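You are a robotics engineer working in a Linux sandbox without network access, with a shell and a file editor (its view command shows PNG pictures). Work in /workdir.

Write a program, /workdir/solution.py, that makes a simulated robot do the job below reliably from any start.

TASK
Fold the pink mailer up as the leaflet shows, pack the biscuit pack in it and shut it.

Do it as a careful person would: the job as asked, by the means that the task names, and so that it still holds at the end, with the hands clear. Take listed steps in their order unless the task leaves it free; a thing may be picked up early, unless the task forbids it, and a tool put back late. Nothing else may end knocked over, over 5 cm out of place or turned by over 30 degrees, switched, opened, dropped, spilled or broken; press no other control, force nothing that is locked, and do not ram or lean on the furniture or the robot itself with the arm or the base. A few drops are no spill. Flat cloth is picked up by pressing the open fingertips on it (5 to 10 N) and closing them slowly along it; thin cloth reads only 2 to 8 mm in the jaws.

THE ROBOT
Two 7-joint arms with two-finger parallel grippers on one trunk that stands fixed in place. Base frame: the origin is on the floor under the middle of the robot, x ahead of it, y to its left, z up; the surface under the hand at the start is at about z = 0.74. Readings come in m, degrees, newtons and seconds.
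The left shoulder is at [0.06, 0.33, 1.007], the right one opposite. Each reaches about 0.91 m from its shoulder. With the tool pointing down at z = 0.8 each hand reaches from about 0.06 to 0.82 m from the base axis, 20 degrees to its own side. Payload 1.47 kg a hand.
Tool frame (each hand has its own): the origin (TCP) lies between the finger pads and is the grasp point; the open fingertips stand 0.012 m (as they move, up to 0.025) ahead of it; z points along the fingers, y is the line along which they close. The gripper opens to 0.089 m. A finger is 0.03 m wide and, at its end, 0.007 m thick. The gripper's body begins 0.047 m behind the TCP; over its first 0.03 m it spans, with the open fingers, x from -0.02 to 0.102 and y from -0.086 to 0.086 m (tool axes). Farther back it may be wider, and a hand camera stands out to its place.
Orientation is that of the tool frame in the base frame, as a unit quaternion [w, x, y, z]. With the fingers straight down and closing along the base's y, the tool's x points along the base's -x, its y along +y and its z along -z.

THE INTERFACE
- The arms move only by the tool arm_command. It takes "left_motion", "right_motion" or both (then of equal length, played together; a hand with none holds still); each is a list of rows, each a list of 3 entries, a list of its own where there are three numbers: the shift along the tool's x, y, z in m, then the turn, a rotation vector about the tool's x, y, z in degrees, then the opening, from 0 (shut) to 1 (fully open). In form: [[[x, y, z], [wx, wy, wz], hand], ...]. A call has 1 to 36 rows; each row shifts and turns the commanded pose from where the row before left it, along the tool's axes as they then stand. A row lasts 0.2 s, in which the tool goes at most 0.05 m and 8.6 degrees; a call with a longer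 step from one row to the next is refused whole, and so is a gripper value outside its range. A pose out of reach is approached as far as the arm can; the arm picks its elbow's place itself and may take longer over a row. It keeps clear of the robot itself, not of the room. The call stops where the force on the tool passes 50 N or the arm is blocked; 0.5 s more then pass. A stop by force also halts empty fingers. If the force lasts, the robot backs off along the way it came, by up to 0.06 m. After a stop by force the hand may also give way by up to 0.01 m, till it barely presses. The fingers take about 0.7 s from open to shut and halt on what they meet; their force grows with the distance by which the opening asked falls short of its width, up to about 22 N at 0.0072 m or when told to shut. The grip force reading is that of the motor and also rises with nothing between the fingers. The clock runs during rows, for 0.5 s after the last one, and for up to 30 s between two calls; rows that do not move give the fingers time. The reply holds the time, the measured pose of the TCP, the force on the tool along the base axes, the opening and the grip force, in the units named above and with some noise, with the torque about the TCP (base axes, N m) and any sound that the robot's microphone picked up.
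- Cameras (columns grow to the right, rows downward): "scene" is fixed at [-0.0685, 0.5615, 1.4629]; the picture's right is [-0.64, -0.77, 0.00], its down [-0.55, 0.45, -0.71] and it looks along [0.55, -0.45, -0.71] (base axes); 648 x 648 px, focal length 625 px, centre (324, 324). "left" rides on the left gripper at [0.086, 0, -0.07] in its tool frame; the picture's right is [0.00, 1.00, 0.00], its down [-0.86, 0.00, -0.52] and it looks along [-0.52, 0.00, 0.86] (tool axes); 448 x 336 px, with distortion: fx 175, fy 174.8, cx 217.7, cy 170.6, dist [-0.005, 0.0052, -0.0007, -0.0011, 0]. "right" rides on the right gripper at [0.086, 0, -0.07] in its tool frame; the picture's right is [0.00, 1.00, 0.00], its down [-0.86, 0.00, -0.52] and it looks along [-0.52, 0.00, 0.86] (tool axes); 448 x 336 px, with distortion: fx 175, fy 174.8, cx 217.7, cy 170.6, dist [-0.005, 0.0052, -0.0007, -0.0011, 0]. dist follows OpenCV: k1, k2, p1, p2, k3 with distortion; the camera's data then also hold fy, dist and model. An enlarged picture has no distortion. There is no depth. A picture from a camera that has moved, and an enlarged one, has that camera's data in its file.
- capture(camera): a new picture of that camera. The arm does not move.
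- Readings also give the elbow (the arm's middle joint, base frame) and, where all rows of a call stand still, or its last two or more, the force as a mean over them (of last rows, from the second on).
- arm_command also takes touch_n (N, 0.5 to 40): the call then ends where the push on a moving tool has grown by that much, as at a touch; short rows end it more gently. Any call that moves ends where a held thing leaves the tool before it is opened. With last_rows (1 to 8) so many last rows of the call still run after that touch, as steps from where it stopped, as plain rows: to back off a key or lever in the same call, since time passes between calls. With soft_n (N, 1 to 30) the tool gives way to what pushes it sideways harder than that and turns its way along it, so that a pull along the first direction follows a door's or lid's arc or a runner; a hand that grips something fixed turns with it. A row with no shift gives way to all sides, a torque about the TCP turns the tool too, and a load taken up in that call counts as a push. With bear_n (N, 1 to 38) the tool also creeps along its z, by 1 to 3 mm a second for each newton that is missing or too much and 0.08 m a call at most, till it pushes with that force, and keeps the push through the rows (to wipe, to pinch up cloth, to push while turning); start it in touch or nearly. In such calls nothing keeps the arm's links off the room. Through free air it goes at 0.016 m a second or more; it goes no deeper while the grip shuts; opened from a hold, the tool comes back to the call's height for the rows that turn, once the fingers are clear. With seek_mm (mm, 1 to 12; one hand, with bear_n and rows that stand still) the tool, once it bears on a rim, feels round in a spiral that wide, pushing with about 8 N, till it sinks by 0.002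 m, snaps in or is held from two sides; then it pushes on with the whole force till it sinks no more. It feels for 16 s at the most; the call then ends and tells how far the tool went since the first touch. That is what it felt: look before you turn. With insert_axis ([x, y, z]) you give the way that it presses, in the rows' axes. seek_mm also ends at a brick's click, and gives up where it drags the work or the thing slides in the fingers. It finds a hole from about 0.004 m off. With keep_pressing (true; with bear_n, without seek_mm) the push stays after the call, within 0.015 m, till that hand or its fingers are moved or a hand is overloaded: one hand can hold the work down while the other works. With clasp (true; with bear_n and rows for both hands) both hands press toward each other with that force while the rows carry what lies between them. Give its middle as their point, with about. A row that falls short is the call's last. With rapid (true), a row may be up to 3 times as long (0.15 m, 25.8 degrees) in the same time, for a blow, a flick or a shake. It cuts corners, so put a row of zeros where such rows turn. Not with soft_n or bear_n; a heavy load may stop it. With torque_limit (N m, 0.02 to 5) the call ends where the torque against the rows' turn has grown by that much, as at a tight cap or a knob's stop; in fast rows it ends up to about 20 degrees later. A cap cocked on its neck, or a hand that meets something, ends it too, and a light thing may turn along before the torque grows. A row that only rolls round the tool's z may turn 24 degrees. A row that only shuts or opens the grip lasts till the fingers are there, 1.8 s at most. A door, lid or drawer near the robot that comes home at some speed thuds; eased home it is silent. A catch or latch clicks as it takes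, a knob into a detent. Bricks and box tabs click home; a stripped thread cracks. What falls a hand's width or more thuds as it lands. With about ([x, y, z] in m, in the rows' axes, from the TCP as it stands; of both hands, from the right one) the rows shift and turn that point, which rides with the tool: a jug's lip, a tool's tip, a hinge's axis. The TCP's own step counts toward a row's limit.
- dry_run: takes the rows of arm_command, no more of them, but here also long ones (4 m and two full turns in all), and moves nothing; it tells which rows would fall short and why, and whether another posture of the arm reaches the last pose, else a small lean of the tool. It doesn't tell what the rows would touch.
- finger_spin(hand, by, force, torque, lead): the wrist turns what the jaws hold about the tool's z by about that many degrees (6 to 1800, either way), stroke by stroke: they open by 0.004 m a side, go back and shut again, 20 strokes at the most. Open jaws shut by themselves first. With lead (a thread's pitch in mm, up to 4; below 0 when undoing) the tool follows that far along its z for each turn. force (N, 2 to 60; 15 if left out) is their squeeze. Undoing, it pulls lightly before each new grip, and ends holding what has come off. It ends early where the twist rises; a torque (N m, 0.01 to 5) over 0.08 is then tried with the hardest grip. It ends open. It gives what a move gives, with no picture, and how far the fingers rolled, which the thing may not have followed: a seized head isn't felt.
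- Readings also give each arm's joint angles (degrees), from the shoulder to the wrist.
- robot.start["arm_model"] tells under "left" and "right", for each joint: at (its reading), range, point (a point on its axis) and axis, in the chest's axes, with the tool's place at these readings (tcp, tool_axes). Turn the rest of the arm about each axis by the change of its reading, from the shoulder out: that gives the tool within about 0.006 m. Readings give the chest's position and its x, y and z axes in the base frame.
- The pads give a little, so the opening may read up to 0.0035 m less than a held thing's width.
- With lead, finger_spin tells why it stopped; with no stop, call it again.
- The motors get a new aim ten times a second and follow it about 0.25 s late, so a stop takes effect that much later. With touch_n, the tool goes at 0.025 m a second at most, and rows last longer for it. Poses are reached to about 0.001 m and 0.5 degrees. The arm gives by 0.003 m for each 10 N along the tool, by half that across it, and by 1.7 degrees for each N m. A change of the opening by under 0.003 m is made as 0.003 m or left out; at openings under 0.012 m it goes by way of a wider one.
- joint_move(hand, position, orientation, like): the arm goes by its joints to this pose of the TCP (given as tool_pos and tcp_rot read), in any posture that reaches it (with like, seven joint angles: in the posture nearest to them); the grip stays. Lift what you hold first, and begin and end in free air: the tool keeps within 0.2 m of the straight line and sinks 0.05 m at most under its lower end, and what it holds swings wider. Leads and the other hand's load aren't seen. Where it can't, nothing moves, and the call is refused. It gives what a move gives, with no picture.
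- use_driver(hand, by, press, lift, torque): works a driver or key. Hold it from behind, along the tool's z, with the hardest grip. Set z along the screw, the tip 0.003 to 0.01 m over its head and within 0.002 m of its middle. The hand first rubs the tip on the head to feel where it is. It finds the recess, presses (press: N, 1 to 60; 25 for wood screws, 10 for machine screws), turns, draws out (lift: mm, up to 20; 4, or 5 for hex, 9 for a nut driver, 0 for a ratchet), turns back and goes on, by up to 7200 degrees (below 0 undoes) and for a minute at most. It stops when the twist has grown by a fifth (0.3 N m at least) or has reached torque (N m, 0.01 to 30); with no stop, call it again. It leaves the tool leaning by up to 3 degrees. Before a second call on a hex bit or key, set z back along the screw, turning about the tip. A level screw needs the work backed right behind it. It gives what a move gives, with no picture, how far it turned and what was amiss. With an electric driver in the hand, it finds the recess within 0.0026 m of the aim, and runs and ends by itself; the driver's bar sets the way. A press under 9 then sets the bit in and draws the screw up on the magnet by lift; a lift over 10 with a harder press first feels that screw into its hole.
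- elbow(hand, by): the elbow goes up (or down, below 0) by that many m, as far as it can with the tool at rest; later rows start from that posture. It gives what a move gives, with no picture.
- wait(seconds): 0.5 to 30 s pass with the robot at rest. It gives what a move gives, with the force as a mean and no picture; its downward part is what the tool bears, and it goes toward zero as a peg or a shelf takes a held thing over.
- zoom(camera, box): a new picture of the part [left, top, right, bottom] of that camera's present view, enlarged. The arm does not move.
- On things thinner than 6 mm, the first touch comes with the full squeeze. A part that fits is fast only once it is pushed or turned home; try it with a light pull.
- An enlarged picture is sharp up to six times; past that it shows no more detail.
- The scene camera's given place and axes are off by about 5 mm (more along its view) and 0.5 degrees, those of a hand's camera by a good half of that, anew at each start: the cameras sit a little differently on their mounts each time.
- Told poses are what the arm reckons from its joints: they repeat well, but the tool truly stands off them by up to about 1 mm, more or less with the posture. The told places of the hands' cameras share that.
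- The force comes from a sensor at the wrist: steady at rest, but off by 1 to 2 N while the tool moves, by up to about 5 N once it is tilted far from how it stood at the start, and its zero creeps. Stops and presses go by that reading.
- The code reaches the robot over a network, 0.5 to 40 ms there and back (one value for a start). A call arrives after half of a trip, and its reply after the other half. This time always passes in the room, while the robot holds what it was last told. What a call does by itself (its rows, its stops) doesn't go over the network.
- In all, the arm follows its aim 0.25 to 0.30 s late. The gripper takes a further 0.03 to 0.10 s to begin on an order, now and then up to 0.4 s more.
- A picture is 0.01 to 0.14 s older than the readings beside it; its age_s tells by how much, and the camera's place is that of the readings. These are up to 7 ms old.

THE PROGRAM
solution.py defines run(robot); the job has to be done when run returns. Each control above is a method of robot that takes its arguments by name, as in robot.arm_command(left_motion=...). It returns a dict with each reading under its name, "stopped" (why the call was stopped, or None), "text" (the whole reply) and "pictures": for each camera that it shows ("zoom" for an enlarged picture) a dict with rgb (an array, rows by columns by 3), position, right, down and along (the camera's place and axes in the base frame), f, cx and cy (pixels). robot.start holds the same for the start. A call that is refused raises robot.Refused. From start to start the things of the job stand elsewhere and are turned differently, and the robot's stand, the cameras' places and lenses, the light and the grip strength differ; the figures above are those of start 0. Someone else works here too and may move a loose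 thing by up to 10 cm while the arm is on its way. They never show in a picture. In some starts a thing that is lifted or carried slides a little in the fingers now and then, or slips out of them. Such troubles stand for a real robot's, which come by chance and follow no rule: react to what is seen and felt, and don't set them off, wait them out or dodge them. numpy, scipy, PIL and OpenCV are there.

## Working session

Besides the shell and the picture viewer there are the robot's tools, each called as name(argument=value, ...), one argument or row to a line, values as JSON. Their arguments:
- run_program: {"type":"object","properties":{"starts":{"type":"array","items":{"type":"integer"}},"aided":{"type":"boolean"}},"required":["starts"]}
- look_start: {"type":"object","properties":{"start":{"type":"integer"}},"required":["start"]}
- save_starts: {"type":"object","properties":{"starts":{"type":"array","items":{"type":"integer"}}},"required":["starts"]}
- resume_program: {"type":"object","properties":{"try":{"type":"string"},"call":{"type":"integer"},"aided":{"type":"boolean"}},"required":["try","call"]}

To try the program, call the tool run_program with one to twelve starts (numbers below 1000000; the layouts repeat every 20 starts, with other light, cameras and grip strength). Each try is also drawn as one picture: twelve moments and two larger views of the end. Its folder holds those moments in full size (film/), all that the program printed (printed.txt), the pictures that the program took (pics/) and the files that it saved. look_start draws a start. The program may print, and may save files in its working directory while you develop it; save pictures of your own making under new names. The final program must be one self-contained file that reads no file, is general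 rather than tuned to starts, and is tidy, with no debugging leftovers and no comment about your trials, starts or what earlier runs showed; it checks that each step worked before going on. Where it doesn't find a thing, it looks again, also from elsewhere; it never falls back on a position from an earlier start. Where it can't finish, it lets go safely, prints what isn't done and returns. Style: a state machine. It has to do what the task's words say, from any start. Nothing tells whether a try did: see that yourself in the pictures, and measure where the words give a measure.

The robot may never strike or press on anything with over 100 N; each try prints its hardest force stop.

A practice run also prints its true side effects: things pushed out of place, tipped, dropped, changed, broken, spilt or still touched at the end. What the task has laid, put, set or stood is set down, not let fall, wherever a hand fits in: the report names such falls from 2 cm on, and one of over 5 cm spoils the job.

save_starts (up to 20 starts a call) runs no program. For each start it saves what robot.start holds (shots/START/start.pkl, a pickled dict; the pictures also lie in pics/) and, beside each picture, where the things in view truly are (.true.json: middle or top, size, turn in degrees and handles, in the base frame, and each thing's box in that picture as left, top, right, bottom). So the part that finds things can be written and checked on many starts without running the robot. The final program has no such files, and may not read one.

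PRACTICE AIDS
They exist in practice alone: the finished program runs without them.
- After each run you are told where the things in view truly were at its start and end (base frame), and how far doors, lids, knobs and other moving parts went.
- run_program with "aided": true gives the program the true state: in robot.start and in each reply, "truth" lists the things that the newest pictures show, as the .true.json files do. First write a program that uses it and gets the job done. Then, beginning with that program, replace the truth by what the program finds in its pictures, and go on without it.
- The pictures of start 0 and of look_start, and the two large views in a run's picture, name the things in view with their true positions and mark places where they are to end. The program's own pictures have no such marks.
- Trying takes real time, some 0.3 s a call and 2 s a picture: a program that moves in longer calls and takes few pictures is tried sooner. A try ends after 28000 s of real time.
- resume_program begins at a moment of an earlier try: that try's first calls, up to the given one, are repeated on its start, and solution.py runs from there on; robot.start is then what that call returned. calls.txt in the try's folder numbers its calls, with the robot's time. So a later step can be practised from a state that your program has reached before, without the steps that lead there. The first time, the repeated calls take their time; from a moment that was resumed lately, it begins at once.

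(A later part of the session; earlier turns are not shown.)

```bash
cd /workdir && sed -n 420,900p solution.py
```

```text
                return np.concatenate([((self.pictures[n].project(self.seen(frames[n], e.index, e.flat)) - e.pixels)
                                        * e.outward).sum(1) for n, e in found])

            slopes = np.transpose([offsets(self.frames(state_at(change + 1e-3 * unit))) * 1e3
                                   for unit in np.eye(len(names))])
            gaps, clear = np.hstack([self.pictures[n].nearest_edge(e.pixels, e.outward, slack) for n, e in found])
            noise = np.concatenate([np.hypot(0.6, 0.5 * self.pictures[n].f / e.depth) for n, e in found])
            trust = clear * np.concatenate([e.length for _, e in found]) / 24 / noise ** 2
            step = np.zeros(len(names))
            for _ in range(5):
                weights = trust / (1 + ((gaps - slopes @ step) / (0.4 * slack * noise)) ** 2)
                step = np.linalg.solve(slopes.T * weights @ slopes + np.eye(len(names)),
                                       slopes.T @ (weights * gaps) - change)
            change += step
        self.state = state_at(change)

    def evidence(self):
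        """Per picture and panel, the length of rim that is confirmed and the length that is refuted."""
        lengths = np.zeros((2, len(self.pictures), len(PANELS)))
        for n, (picture, frame) in enumerate(zip(self.pictures, self.frames(self.state))):
            edges = self.edges(picture, frame)
            if len(edges.index):
                gaps, clear = picture.nearest_edge(edges.pixels, edges.outward, 2)
                found = (abs(gaps) < np.hypot(1, picture.f / edges.depth)) & (clear > 0.3)
                for row, share in zip(lengths, (found, ~found * picture.in_the_open(edges.pixels))):
                    np.add.at(row[n], RIM_PANEL[edges.index], edges.length * share)
        return lengths

    def support(self):
        """How well the pictures bear the fit out; one in which the mailer is hidden does not count."""
        confirmed, refuted = self.evidence().sum(2)
        return np.maximum(0, confirmed - 1.6 * refuted).sum()

    def confirmed(self, creases):
        """The angles of these creases; not a number for one whose panels are not seen to be there."""
        lengths, angles = self.evidence().sum(1), {}
        for crease in creases:
            confirmed, refuted = lengths[:, [NAMES.index(name) for name in branch(crease)]].sum(1)
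            angles[crease] = self.state[crease] if confirmed > 15 + 0.7 * refuted else np.nan
        return angles

    def tell(self, mailer):
        mailer.put(self.state['x'], self.state['y'], self.state['heading'])
        mailer.angles.update({crease: self.state[crease] for crease in CREASES})


# ---------------------------------------------------------------- the pack

def draw_pack():
    """Points on the pack and their pinkness: a pink, a brown and a green ring, and a green label."""
    along, across = (grid.ravel() for grid in np.mgrid[-60:61:3, -21:22:3])
    ring = [np.hypot(along - middle, across) for middle in (-39, 0, 39)]
    label = (along > 8) & (along < 31)
    pink = np.select([label, *((radius > 5) & (radius < 17) for radius in ring)], [-1.1, 1, 0.2, -0.9])
    return np.c_[along, across, np.where(label, 21, 13)], pink


PACK_POINTS, PACK_PATTERN = draw_pack()
Pack = namedtuple('Pack', 'centre along likeness')


def pack_likeness(pink):
    """Correlation of sampled pinkness with the pack's, over its whole length and over each end."""
    total = 0
    for part in (abs(PACK_POINTS[:, 0]) < 65, PACK_POINTS[:, 0] < 0, PACK_POINTS[:, 0] >= 0):
        pattern = PACK_PATTERN[part] - PACK_PATTERN[part].mean()
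        total += pink[:, part] @ pattern / part.sum() / pattern.std() / np.hypot(pink[:, part].std(1), 0.02)
    return total / 3


def match_pack(picture, seat, floor):
    """The best match for the pack, lying level on a height, round the green patches of a picture."""
    place, axes = picture.pose(seat)
    _, _, stats, middles = cv2.connectedComponentsWithStats((picture.pink < -0.13).astype(np.uint8))
    best = Pack(None, None, 0)

    def match(centre, reach, step, bearings):
        grid = np.arange(-reach, reach + 0.1, step)
        found = []
        for along in bearings:
            centres = centre(along) + np.array([(x, y, 0) for x in grid for y in grid])
            pixels = picture.project((centres[:, None] + PACK_POINTS @ turn(Z, along).T - place) @ axes)
            pink = np.clip(cv2.remap(picture.pink, pixels.astype(np.float32), None, cv2.INTER_LINEAR), -0.3, 0.3)
            likeness = pack_likeness(pink)
            found.append(Pack(centres[likeness.argmax()], along, likeness.max()))
        return max(found, key=lambda pack: pack.likeness)

    for patch in 1 + np.argsort(-stats[1:, cv2.CC_STAT_AREA])[:4]:
        ray = axes @ picture.rays(middles[patch][None])[0]
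        green = place + ray * (floor + 17 - place[2]) / min(ray[2], -0.1) - 17 * Z
        rough = match(lambda along: green - 29 * bearing(along), 12, 4, range(0, 360, 10))
        fine = match(lambda along: rough.centre, 4, 1, rough.along + np.arange(-10, 11))
        best = max(best, fine, key=lambda pack: pack.likeness)
    return best


# ---------------------------------------------------------------- the eyes

class Eyes:
    """Takes pictures, and keeps the knowledge of the mailer and of the cameras' seats up to date."""

    def __init__(self, robot, arms):
        self.robot, self.arms = robot, arms
        self.seats = {camera: np.zeros(6) for camera in CAMERAS}
        self.lenses = {}
        for camera, data in robot.start['pictures'].items():
            place, axes = np.array(data['position']) * 1000, np.transpose([data['right'], data['down'], data['along']])
            if camera in SIDE:
                place, axes = (place - arms.point(camera)) @ arms.axes(camera), arms.axes(camera).T @ axes
            self.lenses[camera] = place, axes, data['f'], (data['cx'], data['cy']), data['rgb'].shape[1::-1]

    def view(self, camera, points=None):
        """An enlarged picture of the part of the view that holds these points, or of all of it."""
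        place, axes, f, centre, size = self.lenses[camera]
        box = whole = np.r_[0, 0, size]
        if points is not None:
            if camera in SIDE:
                points = (points - self.arms.point(camera)) @ self.arms.axes(camera)
            seen = (points - place) @ axes
            pixels = seen[:, :2] / np.maximum(seen[:, 2:], 1) * f + centre
            box = np.clip(np.r_[pixels.min(0) - 25, pixels.max(0) + 25], 0, [*size, *size])
        box = box if min(box[2:] - box[:2]) > 60 else whole
        return Picture(camera, self.robot.zoom(camera=camera, box=box.astype(int).tolist())['pictures']['zoom'])

    def search(self, mailer, creases):
        """Look for the mailer with all cameras, near its last place and then far round it."""
        pictures = [self.view(camera) for camera in CAMERAS]
        for reach in (24, 240):
            fit = Fit(pictures, mailer, self.seats)
            fit.slide(reach, 60, 12, 6)
            fit.refine(leeway(15, (), 1), (8, 6, 4))
            fit.sweep(creases, 3)
            if fit.support() > 300:
                fit.tell(mailer)
                return True
        return False

    def calibrate(self, mailer, pictures):
        """Learn from pictures of the flat blank, taken from all round, how the cameras really sit."""
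        fit = Fit(pictures, mailer, dict.fromkeys(CAMERAS, np.zeros(6)))
        fit.refine({**leeway(10, (), 4), **dict.fromkeys([*CREASES, 'roll'], 0.2)}, (8, 8, 6, 6, 5, 5))
        confirmed, refuted = fit.evidence().sum(2)
        if np.any((confirmed < refuted + 100) & [picture.camera in SIDE for picture in pictures]):
            raise Setback('the views of the blank do not agree')
        self.seats = {camera: fit.seat(fit.state, camera) for camera in CAMERAS}
        fit.tell(mailer)

    def measure(self, mailer, cameras, creases):
        """Find the mailer's exact place and the angles of some creases."""
        pictures = [self.view(camera, mailer.corners()) for camera in cameras]
        fits = [Fit(pictures, mailer, self.seats) for _ in range(2)]
        if fits[1].slide(12, 6, 3, 2) < 4:
            del fits[1]
        for fit in fits:
            fit.refine(leeway(4, (), 0.4), (6, 4, 3))
            fit.sweep(creases, 0.4)
        fit = max(fits, key=lambda fit: fit.score(fit.state))
        if fit.support() < 150:
            raise Setback('the mailer is not as it was expected')
        fit.tell(mailer)
        return fit.confirmed(creases)

    def find_pack(self, camera, floor=TABLE, near=None):
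        """The pack as one camera sees it, or None."""
        around = None if near is None else near + 90 * np.array([X, -X, Y, -Y])
        pack = match_pack(self.view(camera, around), self.seats[camera], floor)
        return pack if pack.likeness > 0.62 else None


# ---------------------------------------------------------------- the arms

class Arms:
    """Moves the hands through steps that are given in the base frame."""

    def __init__(self, robot):
        self.robot = robot
        self.reading = robot.start
        self.model = robot.start['arm_model']
        self.chest = np.array(robot.start['chest position']) * 1000
        self.chest_axes = np.array(robot.start['chest axes']).T
        self.goal = {}
        self.clicks = 0
        self.loaded = False
        for hand in SIDE:
            self.settle(hand, min(1.0, self.width(hand) / SPAN))

    def point(self, hand):
        return np.array(self.reading[f'{hand}_tool_pos']) * 1000

    def axes(self, hand):
        w, *xyz = self.reading[f'{hand}_tcp_rot']
        return Rotation.from_quat([*xyz, w]).as_matrix()

    def force(self, hand):
        return np.array(self.reading[f'{hand}_contact_force'])

    def width(self, hand):
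        return self.reading[f'{hand}_width'] * 1000

    def shoulder(self, hand):
        return self.chest + self.chest_axes @ self.model[hand]['point'][0] * 1000

    def give(self, hand):
        """How far the hand yields to each newton that pushes it up: the arm swings outward too."""
        outward = (self.point(hand) - self.shoulder(hand)) * [1, 1, 0]
        return 0.27 * outward / np.linalg.norm(outward) + 0.5 * Z

    def settle(self, hand, opening):
        """Take the measured pose as the commanded one, as the robot does after a stop."""
        self.goal[hand] = Step(self.point(hand), self.axes(hand), opening)

    def shifted(self, hand, shift, rows=1):
        return Step(self.goal[hand].point + shift, rows=rows)

    def wait(self, seconds):
        self.reading = self.robot.wait(seconds=seconds)

    def track(self, hand, steps, speed, spin):
        """One pose for each row of 0.2 s along the steps."""
        poses, last = [], self.goal[hand]
        for step in steps:
            step = Step(*(old if new is None else new for old, new in zip(last, step)))
            shift, twist = step.point - last.point, turn_between(last.axes, step.axes)
            seconds = max(np.linalg.norm(shift) / speed, np.linalg.norm(twist) / spin)
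            count = max(step.rows, int(np.ceil(seconds / 0.2 - 1e-6)))
            poses += [Step(last.point + shift * part, last.axes @ turn(twist, part),
                           last.opening + (step.opening - last.opening) * part)
                      for part in np.arange(1, count + 1) / count]
            last = step
        return poses

    def move(self, hand, *steps, speed=200, spin=40):
        self.move_both({hand: steps}, speed, spin)

    def move_both(self, paths, speed=200, spin=40):
        """Play the paths together; a stop by force or a pose out of reach is a setback.

        The robot also stops where card that touched both fingers comes free. That is no mishap,
        so both hands take up their poses again and go on.
        """
        tracks = {hand: self.track(hand, steps, speed, spin) for hand, steps in paths.items()}
        for _ in range(12):
            count = min(36, max(map(len, tracks.values())))
            if not count:
                return
            poses = {hand: tracks.get(hand, []) for hand in SIDE}
            poses = {hand: (row + [(row or [self.goal[hand]])[-1]] * count)[:count] for hand, row in poses.items()}
            stop = self.play({hand: poses[hand] for hand in tracks})
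            if not stop:
                self.check_reached(tracks)
                tracks = {hand: track[count:] for hand, track in tracks.items()}
                continue
            row = re.search(r'row (\d+)', stop)
            done = min(count, int(row[1])) - 1 if row else count - 1
            for hand in SIDE:
                self.settle(hand, poses[hand][done].opening)
            if self.loaded or 'left the tool' not in stop:
                raise Setback(stop)
            tracks = {hand: self.track(hand, [poses[hand][done]._replace(rows=3)], speed, spin)
                      + tracks.get(hand, [])[done + 1:] for hand in SIDE}
        raise Setback('the move was stopped again and again')

    def feel(self, hand, step, speed):
        """Go slowly toward a pose; tells whether something stopped the hand on the way."""
        stop = self.play({hand: self.track(hand, [step], speed, 40)}, touch_n=6)
        if stop:
            for each in SIDE:
                self.settle(each, self.goal[each].opening)
        return bool(stop)

    def play(self, tracks, **options):
        for hand, poses in tracks.items():
            rows = options[f'{hand}_motion'] = []
            for last, pose in zip([self.goal[hand], *poses], poses):
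                rows.append([(last.axes.T @ (pose.point - last.point) / 1000).tolist(),
                             turn_between(last.axes, pose.axes).tolist(), float(np.clip(pose.opening, 0, 1))])
        self.reading = self.robot.arm_command(**options)
        self.goal.update({hand: poses[-1] for hand, poses in tracks.items()})
        self.clicks += ' '.join(re.findall(r'^heard.*', self.reading['text'], re.M)).count('click')
        return self.reading['stopped']

    def check_reached(self, hands):
        worst = 0
        for hand in hands:
            miss = np.linalg.norm(self.point(hand) - self.goal[hand].point) - 1.2 * np.linalg.norm(self.force(hand))
            worst = max(worst, miss)
            if miss > 2:
                self.settle(hand, self.goal[hand].opening)
        if worst > 8:
            raise Setback('a hand fell short of its place')

    def forward(self, hand, joints):
        model, axes, shift = self.model[hand], np.eye(3), np.zeros(3)
        for point, axis, at, joint in zip(model['point'], model['axis'], model['at'], joints):
            bend = turn(axis, joint - at)
            axes, shift = axes @ bend, shift + axes @ (point - bend @ point)
        return (self.chest + self.chest_axes @ (axes @ model['tcp'] + shift) * 1000,
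                self.chest_axes @ axes @ np.transpose(model['tool_axes']))

    def posture(self, hand, step, seed=None):
        """Joint angles for a pose with the elbow up, the forearm unrolled and the limits far off."""
        low, high = np.transpose(self.model[hand]['range'])
        x, y, _ = step.point - self.shoulder(hand)
        swivel = self.model[hand]['axis'][0][2] * np.degrees(np.arctan2(y, x))

        def misfit(joints):
            point, axes = self.forward(hand, joints)
            return np.r_[point - step.point, 5 * turn_between(axes, step.axes), 0.02 * joints[2], 0.005 * joints[4],
                         0.03 * np.maximum(0, np.maximum(low + 20 - joints, joints - high + 20))]

        seeds = [[swivel, 20, 0, 120, 0, pitch, roll] for pitch in (50, -45) for roll in (-120, 0, 120)]
        fits = [least_squares(misfit, joints, bounds=(low, high), max_nfev=30)
                for joints in (seeds if seed is None else [seed])]
        return min(fits, key=lambda fit: fit.cost).x

    def swing(self, hand, step, work=None):
        """Go through free air by the joints, into the posture that suits the work to follow, and come to rest."""
        like = self.posture(hand, step, work and self.posture(hand, work))
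        *xyz, w = Rotation.from_matrix(step.axes).as_quat().tolist()
        self.reading = self.robot.joint_move(hand=hand, position=(step.point / 1000).tolist(),
                                             orientation=[w, *xyz], like=like.tolist())
        self.goal[hand] = Step(step.point, step.axes, self.goal[hand].opening)
        if self.reading['stopped']:
            for each in SIDE:
                self.settle(each, self.goal[each].opening)
            raise Setback(self.reading['stopped'])
        self.move(hand, Step(opening=step.opening))


# ---------------------------------------------------------------- the job

SEARCH_MIDDLE = (380, 130, 0)
WORK_X_RANGE, WORK_Y, WORK_HEADING = (390, 455), 205, -26

# Places high over the table to park the hands and to search from, each with its camera's bearing.
POSTS = [{'left': ((400, 470, 1000), 140), 'right': ((400, -150, 1020), 130)},
         {'left': ((330, 330, 1070), 150), 'right': ((340, -110, 1050), 185)},
         {'left': ((480, 430, 1050), 90), 'right': ((470, -40, 1060), 100)}]

# Ways to keep the card still, in the mailer's frame; an aim is what tool_axes takes.
Pin = namedtuple('Pin', 'hand spot aim force')
PINS = {'back wall': Pin('left', (72, -58), (-35, 40, 55), (4, 0, 25)),
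        'base': Pin('left', (16, -56), (-35, 40, 55), (5, 0, 27)),
        'left of base': Pin('left', (20, 64), (-25, 38, 65), (0, 0, 28)),
        'right side': Pin('right', (-8, -124), (90, 45, -90), (0, 0, 28))}
Hold = namedtuple('Hold', 'point aim opening width')
FRONT_HOLDS = {'left': Hold((-52.5, 50, 24), (90, 20, 90), 0.35, CARD),
               'right': Hold((-52.5, -72, 20), (90, 8, -90), 0.45, CARD)}
SIDE_HOLD = Hold((-27, -89.8, 24), (180,), 0.4, 9.5)

GRIP = -66  # where along the front edge the right hand works
STRADDLE = 0.6  # an opening that keeps the rear finger off the card while the front one is at that edge
GIVE = np.array([0.9, 0.9, 0.45])  # how far a finger and the card yield to a newton
LID_CAUGHT = 66  # from this angle of the lid on, its flap is inside the box
PACK_LENGTH, PACK_WIDTH = 130, 50
TRIES = 6


class Job:
    """The state machine. A state does one step, checks it and returns the state to go on with."""

    def __init__(self, robot):
        self.robot = robot
        self.arms = Arms(robot)
        self.eyes = Eyes(robot, self.arms)
        self.mailer = Mailer(*SEARCH_MIDDLE)
        self.loose = set()
        self.holding = {}
        self.work_place = None
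        self.overhangs = False
        self.carried = False
        self.route = []
        self.tries = Counter()

    def run(self, state=('survey',), lost=True):
        while state:
            name = ' '.join(state).replace('_', ' ')
            self.tries[state] += 1
            if self.tries[state] > TRIES:
                print(f'Not done: the step "{name}" and all after it, up to shutting the packed mailer.')
                break
            try:
                if lost:
                    self.find_mailer()
                    self.fetch_mailer()
                lost = False
                state = getattr(self, state[0])(*state[1:])
            except (Setback, self.robot.Refused) as trouble:
                print(f'Setback in "{name}": {trouble}')
                self.back_off()
                lost = True
        else:
            print('The mailer is folded, packed and shut.')
        self.back_off()

    # ---- places and holds

    def park(self, hand, post=POSTS[0]):
        point, camera = post[hand]
        self.arms.swing(hand, Step(np.array(point, float), tool_axes(camera), 0))

    def back_off(self):
        """Let go, draw both hands back along their fingers and take them well clear."""
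        arms = self.arms
        for hand in sorted(SIDE, key=lambda hand: hand in self.holding):
            try:
                if arms.loaded and hand == 'right':
                    self.return_pack()
                self.let_go(hand)
                point, axes, opening, _ = arms.goal[hand]
                if point[2] < TABLE + 230:
                    if arms.width(hand) > 1.5 and opening < 0.05:
                        arms.move(hand, Step(opening=min(1, (arms.width(hand) + 15) / SPAN), rows=3))
                    point = point - axes[:, 2] * 60
                    arms.move(hand, Step(point), Step(np.r_[point[:2], max(point[2], TABLE + 240)]), speed=120)
                self.park(hand)
            except (Setback, self.robot.Refused) as trouble:
                print(f'The {hand} hand could not get clear: {trouble}')

    def let_go(self, hand):
        if hand in self.holding:
            _, way_out = self.holding.pop(hand)
            self.arms.move(hand, *way_out, speed=80)

    def pin(self, name):
        """Pin the flat card to the table with the shut fingers, braced against the other hand's push."""
        m, arms = self.mailer, self.arms
        hand, spot, aim, force = PINS[name]
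        if self.held(hand) == name:
            return
        axes, force = m.aim(*aim), m.axes @ force
        above = m.tip((*spot, 50), axes)
        away = above._replace(point=above.point - 90 * axes[:, 2])
        if hand in self.holding:
            arms.move(hand, *self.holding.pop(hand)[1][:2], speed=80)
        else:
            arms.swing(hand, away, above)
        clear = m.tip((*spot, CARD + 2 + 14 * abs(axes[2, 0]) + 5 * abs(axes[2, 1])), axes)
        arms.move(hand, above, clear, STILL)
        self.holding[hand] = name, [Step(clear.point + Z, rows=3), above, away]
        zero, give = arms.force(hand), arms.give(hand)
        arms.move(hand, arms.shifted(hand, -2 * Z), arms.shifted(hand, -2 * Z - 0.9 * give * force[2], rows=4), STILL)
        for _ in range(8):
            lack = force - (arms.force(hand) - zero)
            if abs(lack[2]) < 3 and np.hypot(*lack[:2]) < 1.5:
                return
            change = -0.75 * give * lack[2] - 0.4 * lack * [1, 1, 0]
            arms.move(hand, arms.shifted(hand, np.clip(change, -6, 6), rows=3), STILL)
        raise Setback('the card is not pinned down')

    def pinch(self, hand, name, hold):
        """Take a standing wall between the fingers, unless they have it already."""
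        m, arms = self.mailer, self.arms
        point, aim, opening, width = hold

        def has_it():
            return abs(arms.width(hand) - width) < 0.6 * width

        def at(back, opening, rows=1):
            step = m.tip(point, m.aim(*aim), opening, rows=rows)
            return step._replace(point=step.point - back * step.axes[:, 2])

        if self.held(hand) == name and has_it():
            return
        self.let_go(hand)
        above = at(105, opening)
        arms.swing(hand, above._replace(point=above.point + m.axes @ [-35, 70 * SIDE[hand], 50]), at(0, opening))
        if not self.holding:
            arms.move(hand, above)
            self.look(SIDE)
        arms.move(hand, at(105, opening), at(0, opening), at(0, 0, 4), STILL)
        self.holding[hand] = name, self.way_out(hand, opening)
        if not has_it():
            raise Setback(f'the {name} is not between the fingers')

    def way_out(self, hand, opening):
        point, axes, *_ = self.arms.goal[hand]
        return [Step(point, axes, opening, 3), Step(point - axes[:, 2] * 50), Step(point - axes[:, 2] * 110)]

    def hold_front(self, hand):
        """Hold the front wall with one hand; the left one takes the box over from the right one."""
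```

```bash
cd /workdir && sed -n 900,1230p solution.py
```

```text
        """Hold the front wall with one hand; the left one takes the box over from the right one."""
        if hand == 'left' and self.held('right') == 'front wall':
            self.clear_away('right')
        self.pinch(hand, 'front wall', FRONT_HOLDS[hand])
        if hand == 'left':
            self.clear_away('right')

    def held(self, hand):
        return self.holding.get(hand, [None])[0]

    def clear_away(self, hand):
        if hand in self.holding:
            self.let_go(hand)
            self.arms.swing(hand, self.lookout(hand))

    def slide_mailer(self, hand):
        """Slide the mailer by its front wall to where both hands reach all round it."""
        m, hold = self.mailer, FRONT_HOLDS[hand]
        self.hold_front(hand)
        m.put(*self.work_place)
        self.arms.move(hand, m.tip(hold.point, m.aim(*hold.aim)), STILL, speed=100, spin=15)
        self.holding[hand] = 'front wall', self.way_out(hand, hold.opening)
        m.angles['front'] = 90
        self.inspect(OTHER[hand], 'back', 'lid')

    def at_work_place(self):
        off = np.subtract([*self.mailer.origin[:2], self.mailer.heading], self.work_place)
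        return np.linalg.norm(off * [1, 1, 3]) < 18

    def fetch_mailer(self):
        """Bring the open box back if it has been moved away from the work place."""
        if self.carried and not self.at_work_place() and self.mailer.angles['lid'] < 10:
            self.slide_mailer('left')
            self.back_off()

    # ---- looks

    def lookout(self, hand):
        return self.mailer.tip((10, 160 * SIDE[hand], 215), tool_axes(144 - 10 * SIDE[hand]))

    def look(self, hands, *creases):
        """Measure the mailer anew. A crease whose panels are not seen gives an angle that passes no test."""
        self.loose.update(creases)
        return self.eyes.measure(self.mailer, hands, creases)

    def go(self, hand, step):
        if np.linalg.norm(self.arms.goal[hand].point - step.point) > 10:
            self.arms.swing(hand, step)

    def inspect(self, hand, *creases):
        """Look at the mailer from above the hand's own side of it."""
        self.go(hand, self.lookout(hand))
        return self.look([hand], *creases)

    def inspect_from_both_sides(self, *creases):
        for hand in SIDE:
            self.go(hand, self.lookout(hand))
        return self.look(SIDE, *creases)

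    def inspect_front(self):
        """Look at the blank with both hands, the right one from above the front edge."""
        self.go('right', self.over_edge())
        return self.look(SIDE, 'front', 'back')

    def over_edge(self):
        return self.mailer.tip((-113, GRIP, 120), self.mailer.aim(90, 7, 180), 0.5, 180)

    def find_mailer(self):
        """Search for the mailer from where the hands are, then from other posts, and see how it is folded."""
        self.overhangs = False
        for post in [None, *POSTS[1:]]:
            for hand in post or ():
                self.park(hand, post)
            if self.eyes.search(self.mailer, self.loose):
                if self.loose:
                    self.inspect_from_both_sides(*self.loose)
                if self.loose or post:
                    self.back_off()
                return
        raise Setback('the mailer is not in sight')

    def find_pack(self):
        """Search for the pack from beside the mailer, then from other posts."""
        self.go('right', self.lookout('right'))
        for post in [None, *POSTS]:
            if post:
                self.park('right', post)
            for camera in ('right', 'scene', 'left'):
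                pack = self.eyes.find_pack(camera)
                if pack:
                    return pack
        raise Setback('the pack is not in sight')

    # ---- lifting an edge that lies flat

    def feel_table(self, u):
        """How high the table is at a spot before the blank; None if it does not reach that far."""
        m, arms = self.mailer, self.arms

        def at(height):
            return m.tip((u, GRIP, height), self.over_edge().axes, STRADDLE, 180)

        arms.move('right', at(20), at(4), STILL)
        zero, level = arms.force('right'), None
        for height in range(0, -4, -1):
            arms.move('right', at(height), STILL)
            if (arms.force('right') - zero)[2] > 2.5:
                level = arms.point('right')[2] - at(0).point[2]
                break
        arms.move('right', at(4))
        return level

    def slide_blank(self, distance):
        """Slide the blank toward its lid end, or back, with the hand that pins it."""
        m, arms = self.mailer, self.arms
        before, eased = arms.point('left'), 14 * arms.give('left')
        arms.move('right', self.over_edge())
        arms.move('left', arms.shifted('left', eased), arms.shifted('left', eased + distance * m.axes[:, 0]), STILL,
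                  speed=30)
        shift = (arms.point('left') - before) * [1, 1, 0]
        self.holding['left'] = 'blank', [step._replace(point=step.point + shift) for step in self.holding['left'][1]]
        m.put(*(m.origin + shift)[:2], m.heading)

    def find_footing(self, pin):
        """Pin the blank where the table's edge cannot catch the finger; tells the height for its tip.

        Either the finger has room to stand on the table before the blank, or the blank overhangs.
        """
        for _ in range(4):
            self.pin(pin)
            self.inspect_front()
            if self.overhangs:
                return 0
            far, near = self.feel_table(-120), self.feel_table(-110)
            if None not in (far, near):
                return near
            self.overhangs = near is None
            self.slide_blank(-12 if self.overhangs else 18)
        raise Setback("the blank's edge stays too near the table's")

    def engage(self, edge, axes, force):
        """Set the front finger's pad against the blank's front edge; tells how far past it the hand aims."""
        m, arms = self.mailer, self.arms

        def at(depth, height=-0.6, rows=1):
            return m.tip(edge + [depth, 0, height], axes, STRADDLE, 180, rows=rows)

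        arms.move('right', at(-4, 2), STILL)
        zero, depth = arms.force('right'), 0.8 * force
        arms.move('right', at(-3, rows=2), at(depth, rows=7), STILL)
        for _ in range(4):
            felt = -(arms.force('right') - zero) @ m.axes[:, 0]
            if felt > 0.88 * force:
                return depth
            depth += min(3, 0.8 * (force - felt))
            arms.move('right', at(depth), STILL)
        raise Setback('the finger finds no hold on the front edge')

    def lift_edge(self, crease, pin, push, pull, top, speed):
        """Swing the front edge up about a crease by friction alone, and ease it down again."""
        m, arms = self.mailer, self.arms
        level = self.find_footing(pin)
        hinge = PANELS[crease].hinge[0]
        length = hinge + 105.2
        axes, start = self.over_edge().axes, m.angles[crease] * (m.angles[crease] > 3)
        sink = min(3, length * cos_sin(start)[1])

        def edge(angle):
            c, s = cos_sin(angle)
            return np.array([hinge - length * c, GRIP, length * s - sink + level])

        def at(angle, share=1.0, pull=pull):
            c, s = cos_sin(angle)
            load = pull * min(1, (angle - start) / 14) * np.array([s, 0, c]) + push * np.array([c, 0, -s])
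            return m.tip(edge(angle) + load * [share * depth / push, 0, GIVE[2]], axes, STRADDLE, 180)

        depth = self.engage(edge(start), axes, push + (hinge > 0))
        arms.move('right', *map(at, np.arange(start + 3, top + 1, 3)), STILL, speed=speed)
        arms.move('right', *(at(angle, 0.8, min(pull, 2)) for angle in range(top - 9, 19, -7)), speed=2 * speed)
        off = arms.goal['right'].point - 25 * m.axes[:, 0]
        arms.move('right', Step(off), self.over_edge())

    # ---- handling the pack

    def make_way(self):
        """Take the left hand far enough aside for the right one to reach into the box."""
        self.let_go('left')
        self.go('left', self.mailer.tip((-10, 270, 220), self.mailer.aim(150)))

    def pack_corners(self, pack):
        corners = np.array([(1, 1, 0), (1, -1, 0), (-1, 1, 0), (-1, -1, 0)]) * [PACK_LENGTH / 2, PACK_WIDTH / 2, 0]
        return self.mailer.from_base(pack.centre + corners @ turn(Z, pack.along).T)

    def lies_right(self, pack):
        """Whether the pack lies in the middle of the box and leaves room for the wings and the tuck flap."""
        u, v, _ = self.pack_corners(pack).T
        return u.min() > -42 and u.max() < 35 and abs(v).max() < 79

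    def move_pack(self, *steps, speed=150):
        self.route += steps
        self.arms.move('right', *steps, STILL, speed=speed)

    def pick_pack(self, pack):
        """Take the pack across its width, looking at it again on the way down."""
        arms = self.arms
        camera = (pack.along + 10) % 180 - 10
        boxed = np.all(abs(self.pack_corners(pack).mean(0)[:2]) < [50, 50])
        floor, wide = (TABLE + CARD, 0.7) if boxed else (TABLE, 0.95)

        def over(height, opening=wide, rows=1):
            axes = tool_axes(camera + (pack.along - camera + 90) % 180 - 90)
            return Step(np.r_[pack.centre[:2], floor + height + finger_reach(0.56)], axes, opening, rows)

        arms.swing('right', over(110))
        for _ in range(2):
            pack = self.eyes.find_pack('right', floor, pack.centre)
            if not pack:
                raise Setback('the pack is no longer where it was')
            arms.move('right', over(60), STILL)
        if arms.feel('right', over(8), 25):
            raise Setback('a finger has met something beside the pack')
        arms.move('right', over(8, 0, 4), STILL)
        if abs(arms.width('right') - PACK_WIDTH) > 7:
            raise Setback('the pack is not between the fingers')
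        self.route, arms.loaded = [arms.goal['right']], True
        self.move_pack(over(78 if boxed else 26, 0), speed=100)
        return boxed

    def place_pack(self, boxed):
        """Carry the pack low to the box, over its wall, and set it down on the base."""
        m, arms = self.mailer, self.arms

        def at(u, v, height, opening=0, rows=1):
            return m.tip((u, v, height), m.aim(90), 0.56)._replace(opening=opening, rows=rows)

        if not boxed:
            self.move_pack(at(70, -245, 28))
            self.inspect('left', 'lid', 'tuck')
            self.make_way()
            self.move_pack(at(20, -200, 80), at(-30, -125, 80), at(-30, -60, 80))
        self.move_pack(at(-22, 0, 80))
        pack = self.eyes.find_pack('right', TABLE + 72, arms.point('right'))
        if abs(arms.width('right') - PACK_WIDTH) > 7:
            raise Setback('the pack has slipped')
        v = -np.clip(m.from_base(pack.centre)[1], -30, 30) if pack else 0
        self.move_pack(at(-8, v, 70), speed=80)
        arms.feel('right', at(-4, v, 9.5), 15)
        if arms.point('right')[2] > at(-4, v, 35).point[2]:
            raise Setback('the pack does not go into the box')
        arms.loaded = False
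        arms.move('right', Step(opening=0.68, rows=4), STILL, at(-4, v, 55, 0.68), at(-30, v, 90, 0.68),
                  at(-40, -150, 150, 0.68))

    def return_pack(self):
        """Take a pack that is still in the hand back the way it came, and set it down."""
        arms = self.arms
        arms.loaded = False
        if arms.width('right') > PACK_WIDTH / 2:
            reached = np.argmin([np.linalg.norm(step.point - arms.point('right')) for step in self.route])
            arms.move('right', *self.route[reached:0:-1], speed=100)
            arms.feel('right', self.route[0], 15)
            arms.move('right', Step(opening=0.7, rows=4), STILL)

    # ---- states

    def survey(self):
        """Learn from several views of the flat blank how the cameras really sit."""
        m, arms = self.mailer, self.arms
        self.park('left')
        views = []
        for hand, s in (('right', -1), ('left', 1)):
            for point, aim in (((90, 50 * s, 215), (130 - 20 * s, 0, 0)), ((40, 30 * s, 210), (10, 10, 190 - 50 * s))):
                arms.swing(hand, m.tip(point, m.aim(*aim)))
                views.append(self.eyes.view(hand, m.corners()))
            if hand == 'right':
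                self.park(hand)
                views.append(self.eyes.view('scene', m.corners()))
        self.eyes.calibrate(m, views)
        self.work_place = np.clip(m.origin[0] + 50, *WORK_X_RANGE), WORK_Y, WORK_HEADING
        return ('crease_back',)

    def crease_back(self):
        """Turn the front of the blank up like a page, so that the lid end will stand off the table."""
        if self.mailer.angles['back'] < 13:
            self.lift_edge('back', 'back wall', 7 + min(2, self.tries[('crease_back',)]), 1.6, 54, 60)
        self.pin('base')
        return ('crease_front',) if self.inspect_front()['back'] >= 13 else ('crease_back',)

    def crease_front(self):
        """Lift the front wall far enough for a finger to get under it."""
        if self.mailer.angles['front'] < 11:
            self.lift_edge('front', 'base', 12 + min(2, self.tries[('crease_front',)]), 4.7, 45, 30)
        self.pin('left of base')
        return ('fold_front',) if self.inspect_front()['front'] >= 11 else ('crease_front',)

    def fold_front(self):
        """Fold the front wall well past upright and keep it there, so that it springs back to upright."""
        m, arms = self.mailer, self.arms
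        self.pin('left of base')
        self.go('right', self.over_edge())
        axes = m.aim(90, 5, 180)

        def at(angle):
            point, normal = folded('front', (-105.2 + 13 * (angle >= 85), GRIP, 0), {'front': angle})
            point = point - 13 * Z * (angle < 85) - 4 * GIVE * normal
            return m.tip(np.maximum(point, [-np.inf, -np.inf, 2]), axes, 0.5, 180)

        arms.move('right', *(m.tip((-115, GRIP, height), axes, 0.5, 180) for height in (60, 3)))
        arms.move('right', *map(at, (15, 22, 30, 40, 50, 60, 75, 90, 105, 120, 135, 145, 155)), STILL, speed=60)
        arms.wait(8)
        arms.move('right', *map(at, (140, 120, 100, 80, 60)), speed=60)
        arms.move('right', m.tip((-80, GRIP, 90), axes, 0.5, 180), m.tip((-100, GRIP, 150), axes, 0.5, 180))
        m.angles.update({'front': 86, 'left front ear': -10, 'right front ear': -10})
        return ('fold_back',) if self.look(SIDE, 'front', 'back')['front'] > 78 else ('fold_front',)

    def fold_back(self):
        """Get under the raised lid end, push it over and fold the back wall well past upright."""
        m, arms, v = self.mailer, self.arms, -35
        self.pin('right side')
        self.let_go('left')

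        def under_edge(angle, depth, lean):
            edge, _ = folded('back', (253, v, 0), {'back': angle})
            c, s = cos_sin(lean)
            return m.tip(edge + 13.5 * np.array([c, 0, -s]) - depth * np.array([s, 0, c]), m.aim(90, lean, 0))

        def on_face(angle, radius, lean):
            return m.touch('back', 52.5 + radius, v, m.aim(90, lean, 0), {'back': angle})

        start, beside = under_edge(12, 28, 8), m.tip((150, 190, 200), m.aim(90, 10, 90))
        behind = start.point + 8 * m.axes[:, 0]
```

```bash
cd /workdir && sed -n 1230,1520p solution.py
```

```text
        behind = start.point + 8 * m.axes[:, 0]
        if m.angles['back'] < 28:
            arms.move('left', m.tip((40, 80, 150), m.aim(90, 15, 0)))
        else:
            arms.swing('left', beside)
            arms.move('left', m.tip((240, 150, 170), start.axes))
        arms.move('left', start._replace(point=behind + 140 * Z), Step(behind), start)
        lift = [under_edge(*row) for row in ((22, 26, 10), (32, 24, 14), (42, 21, 18), (52, 18, 20), (62, 15, 20))]
        push = [on_face(*row) for row in ((72, 186, 22), (84, 184, 30), (96, 175, 38), (106, 130, 40),
                                          (114, 80, 40), (122, 42, 38), (134, 42, 32))]
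        arms.move('left', *lift, *push, speed=120)
        arms.move('left', on_face(146, 42, 30), on_face(154, 42, 30), on_face(162, 42, 30), STILL, speed=30)
        arms.wait(8)
        ease = [on_face(angle, 42, lean) for angle, lean in ((145, 30), (130, 34), (115, 38), (100, 42), (85, 45))]
        arms.move('left', *ease, m.tip((110, v, 50), m.aim(90, 45, 0)), speed=60)
        arms.move('left', m.tip((150, v, 90), m.aim(90, 25, 0)), beside)
        arms.swing('left', m.tip((30, 190, 215), m.aim(130)))
        m.angles.update({'back': 86, 'left back ear': -15, 'right back ear': -15})
        return ('carry',) if self.look(SIDE, 'front', 'back', 'lid')['back'] > 78 else ('fold_back',)

    def carry(self):
        """Bring the mailer to the work place, which is also well away from the table's edge."""
        self.park('left')
        self.clear_away('right')
        self.slide_mailer('right')
        self.carried = self.at_work_place()
        return ('fold_ear', 'left', 'back') if self.carried else ('carry',)

    def fold_ear(self, hand, wall):
        """Sweep an ear nearly flat against its wall, from where it springs back to square."""
        m, arms, s = self.mailer, self.arms, SIDE[hand]
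        self.hold_front(OTHER[hand])
        ear = f'{hand} {wall} ear'
        self.inspect(hand, wall, 'lid', ear)
        attempt = self.tries['fold_ear', hand, wall]
        if wall == 'back':
            axes, u, top, way_in = m.aim(180, 48, 112 * s), 66.5, 167, np.array([9 + 3 * attempt, 25 * s, 40])
        else:
            axes, u, top, way_in = m.aim(180, 30 * (s > 0), 90 * s), -65.5, 163, np.array([3 - 3 * attempt, 0, 40])

        def at(angle, shift=(0, 0, 0)):
            step = m.touch(ear, u, s * (126 + 0.16 * max(0, 30 - angle)), axes, {**m.angles, ear: angle})
            return step._replace(point=step.point + m.axes @ shift)

        arms.swing(hand, at(-28, way_in + [0, 45 * s, 150]), at(-28))
        arms.move(hand, at(-28, way_in), at(-28, way_in * X))
        arms.move(hand, *map(at, (0, 25, 50, 75, 100, 120, 140, top)), STILL, speed=80)
        arms.wait(3 * attempt)
        arms.move(hand, *map(at, (140, 110, 80, 60)), at(60, (0, 40 * s, 70)), speed=100)
        m.angles[ear] = 92
        if not self.inspect(hand, wall, 'lid', ear)[ear] > 84:
            return 'fold_ear', hand, wall
        if wall == 'back':
            return 'fold_ear', hand, 'front'
        return ('fold_ear', 'right', 'back') if hand == 'left' else ('square_back',)

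    def square_back(self):
        """Bring the back wall upright, so that its ears lie low enough for the sides to roll over them."""
        m, arms = self.mailer, self.arms
        self.hold_front('left')
        if not self.inspect('right', 'back', 'lid')['back'] > 85:
            axes = m.aim(180)
            arms.move('right', *(m.tip(point, axes) for point in ((40, -130, 235), (140, -55, 235), (140, -55, 172))))
            arms.move('right', m.tip((56 - 6 * self.tries[('square_back',)], -55, 172), axes), STILL,
                      m.tip((100, -55, 172), axes), speed=80)
            arms.move('right', m.tip((100, -55, 235), axes), self.lookout('right'))
            if not self.look(['right'], 'back', 'lid')['back'] > 82:
                return ('square_back',)
        return 'raise_side', 'right'

    def hold_for_side(self, hand):
        if hand == 'right':
            self.hold_front('left')
        else:
            self.pinch('right', 'right wall', SIDE_HOLD)
            self.clear_away('left')

    def side_stands(self, hand):
        return self.inspect(hand, *side_angles(hand, 0, 0, 0))[f'{hand} outer'] > 35

    def raise_side(self, hand):
        """Take a side up by its edge with the outer finger's pad; it curls as it rises."""
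        m, arms, s, holder = self.mailer, self.arms, SIDE[hand], OTHER[hand]
        self.hold_for_side(hand)
        arms.clicks = 0
        if self.side_stands(hand):
            return 'roll_side', hand
        axes, held = m.aim(180, 7, 90 * s), arms.goal[holder]

        def at_edge(depth, height=1.5, rows=1):
            return m.tip((-27, s * (205.8 - depth), height), axes, 1, 90 * s, rows=rows)

        def at(outer, top, inner, below, opening):
            angles, over = side_angles(hand, outer, top, inner), outer + top + inner > 83
            point, _ = folded(f'{hand} inner', (-27, s * (205.8 - below * over), 0), angles)
            return m.tip(point - Z * below * (not over) - s * depth * Y, axes, opening, 90 * s)

        arms.move(hand, at_edge(-12, 80))
        arms.move_both({hand: [at_edge(-8), STILL], holder: [Step(held.point + 7 * Z)]})
        zero = arms.force(hand)
        for depth in np.arange(-1, 8, 1.5):
            arms.move(hand, at_edge(depth, rows=2), STILL)
            felt = s * (arms.force(hand) - zero) @ m.axes[:, 1]
            if felt > 1.5:
                break
        depth += 0.55 * (4 - felt)
        path = [at(*row) for row in (
            (1, 3, 3, 4, 1), (3, 7, 7, 4, 1), (6, 12, 11, 4, 1), (12, 17, 14, 4, 1), (20, 21, 14, 5, 1),
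            (30, 23, 14, 7, 0.8), (40, 24, 14, 10, 0.6), (52, 25, 14, 13, 0.4), (65, 26, 14, 14, 0.3),
            (78, 30, 14, 13, 0.25), (91, 38, 14, 12, 0.2), (91, 48, 14, 10, 0.17))]
        arms.move_both({hand: [at_edge(depth), path[0]._replace(rows=3), STILL], holder: [held._replace(rows=4)]})
        arms.move(hand, *path[1:], STILL, speed=60)
        arms.move(hand, *path[10:6:-1], m.tip((-27, 175 * s, 85), axes, 0.3, 90 * s),
                  m.tip((-27, 175 * s, 125), axes, 0.3, 90 * s), speed=100)
        m.angles.update(side_angles(hand, 48, 22, 4))
        return 'roll_side' if self.side_stands(hand) else 'raise_side', hand

    def roll_side(self, hand):
        """Roll a side over the ears till both of its tabs have clicked into their slots."""
        m, arms = self.mailer, self.arms
        self.hold_for_side(hand)
        if arms.clicks < 2:
            self.roll_and_press(hand)
        if arms.clicks < 2:
            return 'roll_side' if self.side_stands(hand) else 'raise_side', hand
        m.angles.update(side_angles(hand, 90, 82, 98), back=89)
        self.loose -= {*side_angles(hand, 0, 0, 0), f'{hand} front ear', f'{hand} back ear'}
        if not self.inspect(hand, 'lid', f'{hand} outer')[f'{hand} outer'] > 84:
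            return 'raise_side', hand
        return ('raise_side', 'left') if hand == 'right' else ('fold_wing', 'left')

    def roll_and_press(self, hand):
        """Roll a side in with the inner finger, then pinch it and push its tabs home."""
        m, arms, s = self.mailer, self.arms, SIDE[hand]
        axes = m.aim(180)

        def at(outer, top, inner, radius):
            angles = side_angles(hand, outer, top, inner)
            point, normal = folded(f'{hand} inner', (-27, s * (153.1 + radius), 0), angles)
            level = s * normal[1]
            point = point + normal * (max(3.25 * abs(level), 10.25 * level - 12 * normal[2]) - 1.5)
            gap = 62 if top + inner <= 95 else max(0, 91.45 - s * point[1])
            return m.tip(point, axes, gap / SPAN, -90 * s, 3.25)

        def on_wall(height, opening=0, rows=4):
            return m.tip((-27, 89.8 * s, height), axes, opening, rows=rows)

        arms.move(hand, *(m.tip((-27, 178 * s, height), axes, 0.7, -90 * s, 3.25) for height in (150, 68)))
        roll = [at(*row) for row in ((62, 28, 5, 24), (78, 30, 5, 24), (92, 35, 10, 26), (92, 55, 15, 30),
                                     (92, 75, 15, 35), (92, 90, 15, 39), (91, 90, 35, 41), (91, 90, 50, 42))]
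        squeeze = [at(91, 90, inner, radius)._replace(rows=3) for inner, radius in ((62, 42), (72, 38), (81, 35))]
        arms.move(hand, *roll, speed=60)
        arms.move(hand, *squeeze, STILL, on_wall(24), STILL, speed=60)
        for _ in range(3):
            if arms.width(hand) > 10.5:
                arms.move(hand, Step(opening=0.22, rows=3), on_wall(15, 0.22, 2), on_wall(15), on_wall(21), STILL)
        arms.move(hand, arms.shifted(hand, -2 * Z - 10 * arms.give(hand), rows=3), STILL,
                  Step(opening=0.3, rows=5), on_wall(75, 0.3), m.tip((0, 90 * s, 75), axes, rows=3))
        arms.move(hand, m.tip((0, 90 * s, 59), axes), STILL, speed=60)
        for _ in range(4):
            clicked = arms.clicks >= 2
            arms.move(hand, arms.shifted(hand, -5 * arms.give(hand), rows=2), STILL)
            if clicked:
                break
        arms.move(hand, m.tip((0, 90 * s, 75), axes), m.tip((-10, 130 * s, 150), axes))

    def fold_wing(self, hand):
        """Sweep a wing round with the front finger and squeeze it to the lid, which the rear finger backs."""
        m, arms, s = self.mailer, self.arms, SIDE[hand]
        self.hold_for_side(hand)
        wing = f'{hand} wing'
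        self.inspect(hand, 'lid', wing)
        axes = m.aim(-90 * s, 60, 90 * s)

        def at(angle, lid):
            point, normal = folded(wing, (153.6, 116 * s, 0), {'back': 90, 'lid': lid, wing: angle})
            point = point - 15 * m.axes.T @ axes[:, 0] + 3.25 * abs(normal[0]) * normal
            return m.tip(point, axes, (60 if angle < 100 else 51.25 - point[0]) / SPAN, 180, 3.25)

        path = [at(*row) for row in ((-12, 0), (15, 8), (35, 9), (55, 7), (75, 3), (95, 0), (115, 0), (132, 0),
                                     (148, 0), (165, 0))]
        clear = path[0]._replace(point=path[0].point + m.axes @ [10 - 30 * s, 55 * s, 115])
        arms.swing(hand, clear)
        arms.move(hand, Step(path[0].point + m.axes @ [4, 15 * s, 45]), path[0])
        arms.move(hand, *path[1:], STILL, speed=60)
        arms.wait(4 * self.tries['fold_wing', hand])
        arms.move(hand, *path[8:3:-1], Step(path[4].point + m.axes @ [0, 50 * s, 30]), speed=80)
        arms.move(hand, clear._replace(opening=0))
        m.angles[wing] = 93
        if not self.inspect(hand, 'lid', wing)[wing] > 89:
            return 'fold_wing', hand
        return ('fold_wing', 'right') if hand == 'left' else ('fold_tuck',)

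    def fold_tuck(self):
        """Pinch the tuck flap and crease it, laying the lid back so that the pack can go in."""
        m, arms = self.mailer, self.arms
        self.hold_front('left')
        self.inspect('right', 'lid', 'tuck')

        def at(lid, tuck, opening=0, radius=18):
            point, _ = folded('tuck', (207.2 + radius, -25, CARD / 2), {'back': 90, 'lid': lid, 'tuck': tuck})
            return m.tip(point, m.axes @ turn(-Y, lid + tuck) @ tool_axes(90, 15, -90), opening)

        lid, tuck = m.angles['lid'], m.angles['tuck']
        arms.move('right', at(lid, tuck, 0.4, 85), at(lid, tuck, 0.4), at(lid, tuck)._replace(rows=4))
        rows = (-15, 18), (-30, 40), (-42, 62), (-50, 82), (-54, 100)
        arms.move('right', *(at(min(lid, back), max(tuck, bent)) for back, bent in rows), STILL, speed=60)
        arms.wait(3)
        arms.move('right', at(-40, 78), at(-24, 55), at(-24, 55, 0.4)._replace(rows=3), at(-24, 55, 0.4, 85), speed=80)
        m.angles.update(lid=-24, tuck=55)
        angles = self.inspect('right', 'lid', 'tuck')
        return ('pack',) if angles['lid'] < -13 and angles['tuck'] > 22 else ('fold_tuck',)

    def pack(self):
        """Bring the pack into the box."""
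        self.make_way()
        self.place_pack(self.pick_pack(self.find_pack()))
        return ('check_pack',)

    def check_pack(self):
        """See that the pack lies flat where it was set down."""
        self.inspect_from_both_sides('lid', 'tuck')
        packs = [self.eyes.find_pack(hand, TABLE + CARD, self.mailer.origin) for hand in SIDE]
        packs = [pack for pack in packs if pack]
        return ('shut',) if packs and all(map(self.lies_right, packs)) else ('pack',)

    def shut(self):
        """Turn the lid down with the rear finger while the front one steers the tuck flap into the box."""
        m, arms = self.mailer, self.arms
        if self.inspect_from_both_sides('lid', 'tuck')['lid'] > LID_CAUGHT:
            return ('press_lid',)
        start = m.angles['lid'], m.angles['tuck']

        def at(lid, tuck, press=1.0):
            point, normal = folded('tuck', (207.2 + 28, 0, 0), {'back': 90, 'lid': lid, 'tuck': tuck})
            lean = np.clip((lid - 10) / 3, -10, 12)
            gap = 29 / cos_sin(lid - lean)[0] - 2
            behind = 6.5 * np.clip((100 - lid - tuck) / 20, 0, 1)
            point = point - press * (4 * GIVE * normal + np.clip((lid - 35) / 4.5, 0, 7) * Z)
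            return m.tip(point, m.aim(90, lean, 180), gap / SPAN, 180, behind)

        def on_lid(lid):
            point, _ = folded('lid', (105.6 + 47, 0, 0), {'back': 90, 'lid': lid})
            return m.tip(point - 4 * Z, m.aim(90, 3, 180), 0.9, 0, rows=3)

        rows = [np.maximum(start, row) for row in ((-18, 64), (-8, 72), (5, 80), (20, 89), (30, 96), (40, 102),
                                                   (50, 109), (58, 114), (65, 115))]
        touch = at(*start, -0.5)
        arms.swing('left', touch._replace(point=touch.point + m.axes @ [0, 60, 70]))
        arms.move('left', Step(touch.point + m.axes @ [8, 0, 30]), touch)
        arms.move('left', *(at(*row, 0.6) for row in rows if row[0] <= 20), STILL, speed=50)
        stop = m.touch('back', 82.5, 0, m.aim(0, 35, -30), {'back': 90})
        away = Step(stop.point + m.axes @ [40, -20, 30]), Step(stop.point + m.axes @ [60, -100, 50])
        arms.move('right', arms.shifted('right', m.axes @ [0, -90, 0]))
        arms.swing('right', stop._replace(point=stop.point + m.axes @ [60, -200, 130]), stop)
        arms.move('right', *away[::-1], Step(stop.point + m.axes @ [15, 0, 0]))
        arms.move('right', Step(stop.point - 3 * m.axes[:, 0]), speed=50)
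        flap_in = m.tip((-42, 0, 58.5), m.aim(90, 5, 180), 0.61, 180, rows=2)
        arms.move('left', *(at(*row) for row in rows if row[0] > 20), flap_in, STILL,
                  *map(on_lid, (77, 85, 91)), STILL, speed=50)
        arms.move('right', *away)
        arms.move('left', arms.shifted('left', 60 * Z), self.lookout('left'))
        return ('press_lid',)

    def lid_angle(self):
        self.mailer.angles.update(lid=90, tuck=90)
        return self.inspect_from_both_sides('lid', 'tuck')['lid']

    def press_lid(self):
        """Press the lid home. Only a lid whose flap sticks in the box has stayed down; any other springs back."""
        m, arms = self.mailer, self.arms
        arms.wait(2)
        if not self.lid_angle() > LID_CAUGHT:
            return ('shut',)
        axes = m.aim(160)
        arms.move('left', m.tip((-28, 0, 215), axes), m.tip((-28, 0, 110), axes))
        arms.move('left', m.tip((-28, 0, 49), axes), STILL, speed=50)
        arms.wait(3)
        arms.move('left', m.tip((-28, 0, 110), axes), self.lookout('left'))
        return None if self.lid_angle() > 89.5 else ('press_lid',)


def run(robot):
    Job(robot).run()
```

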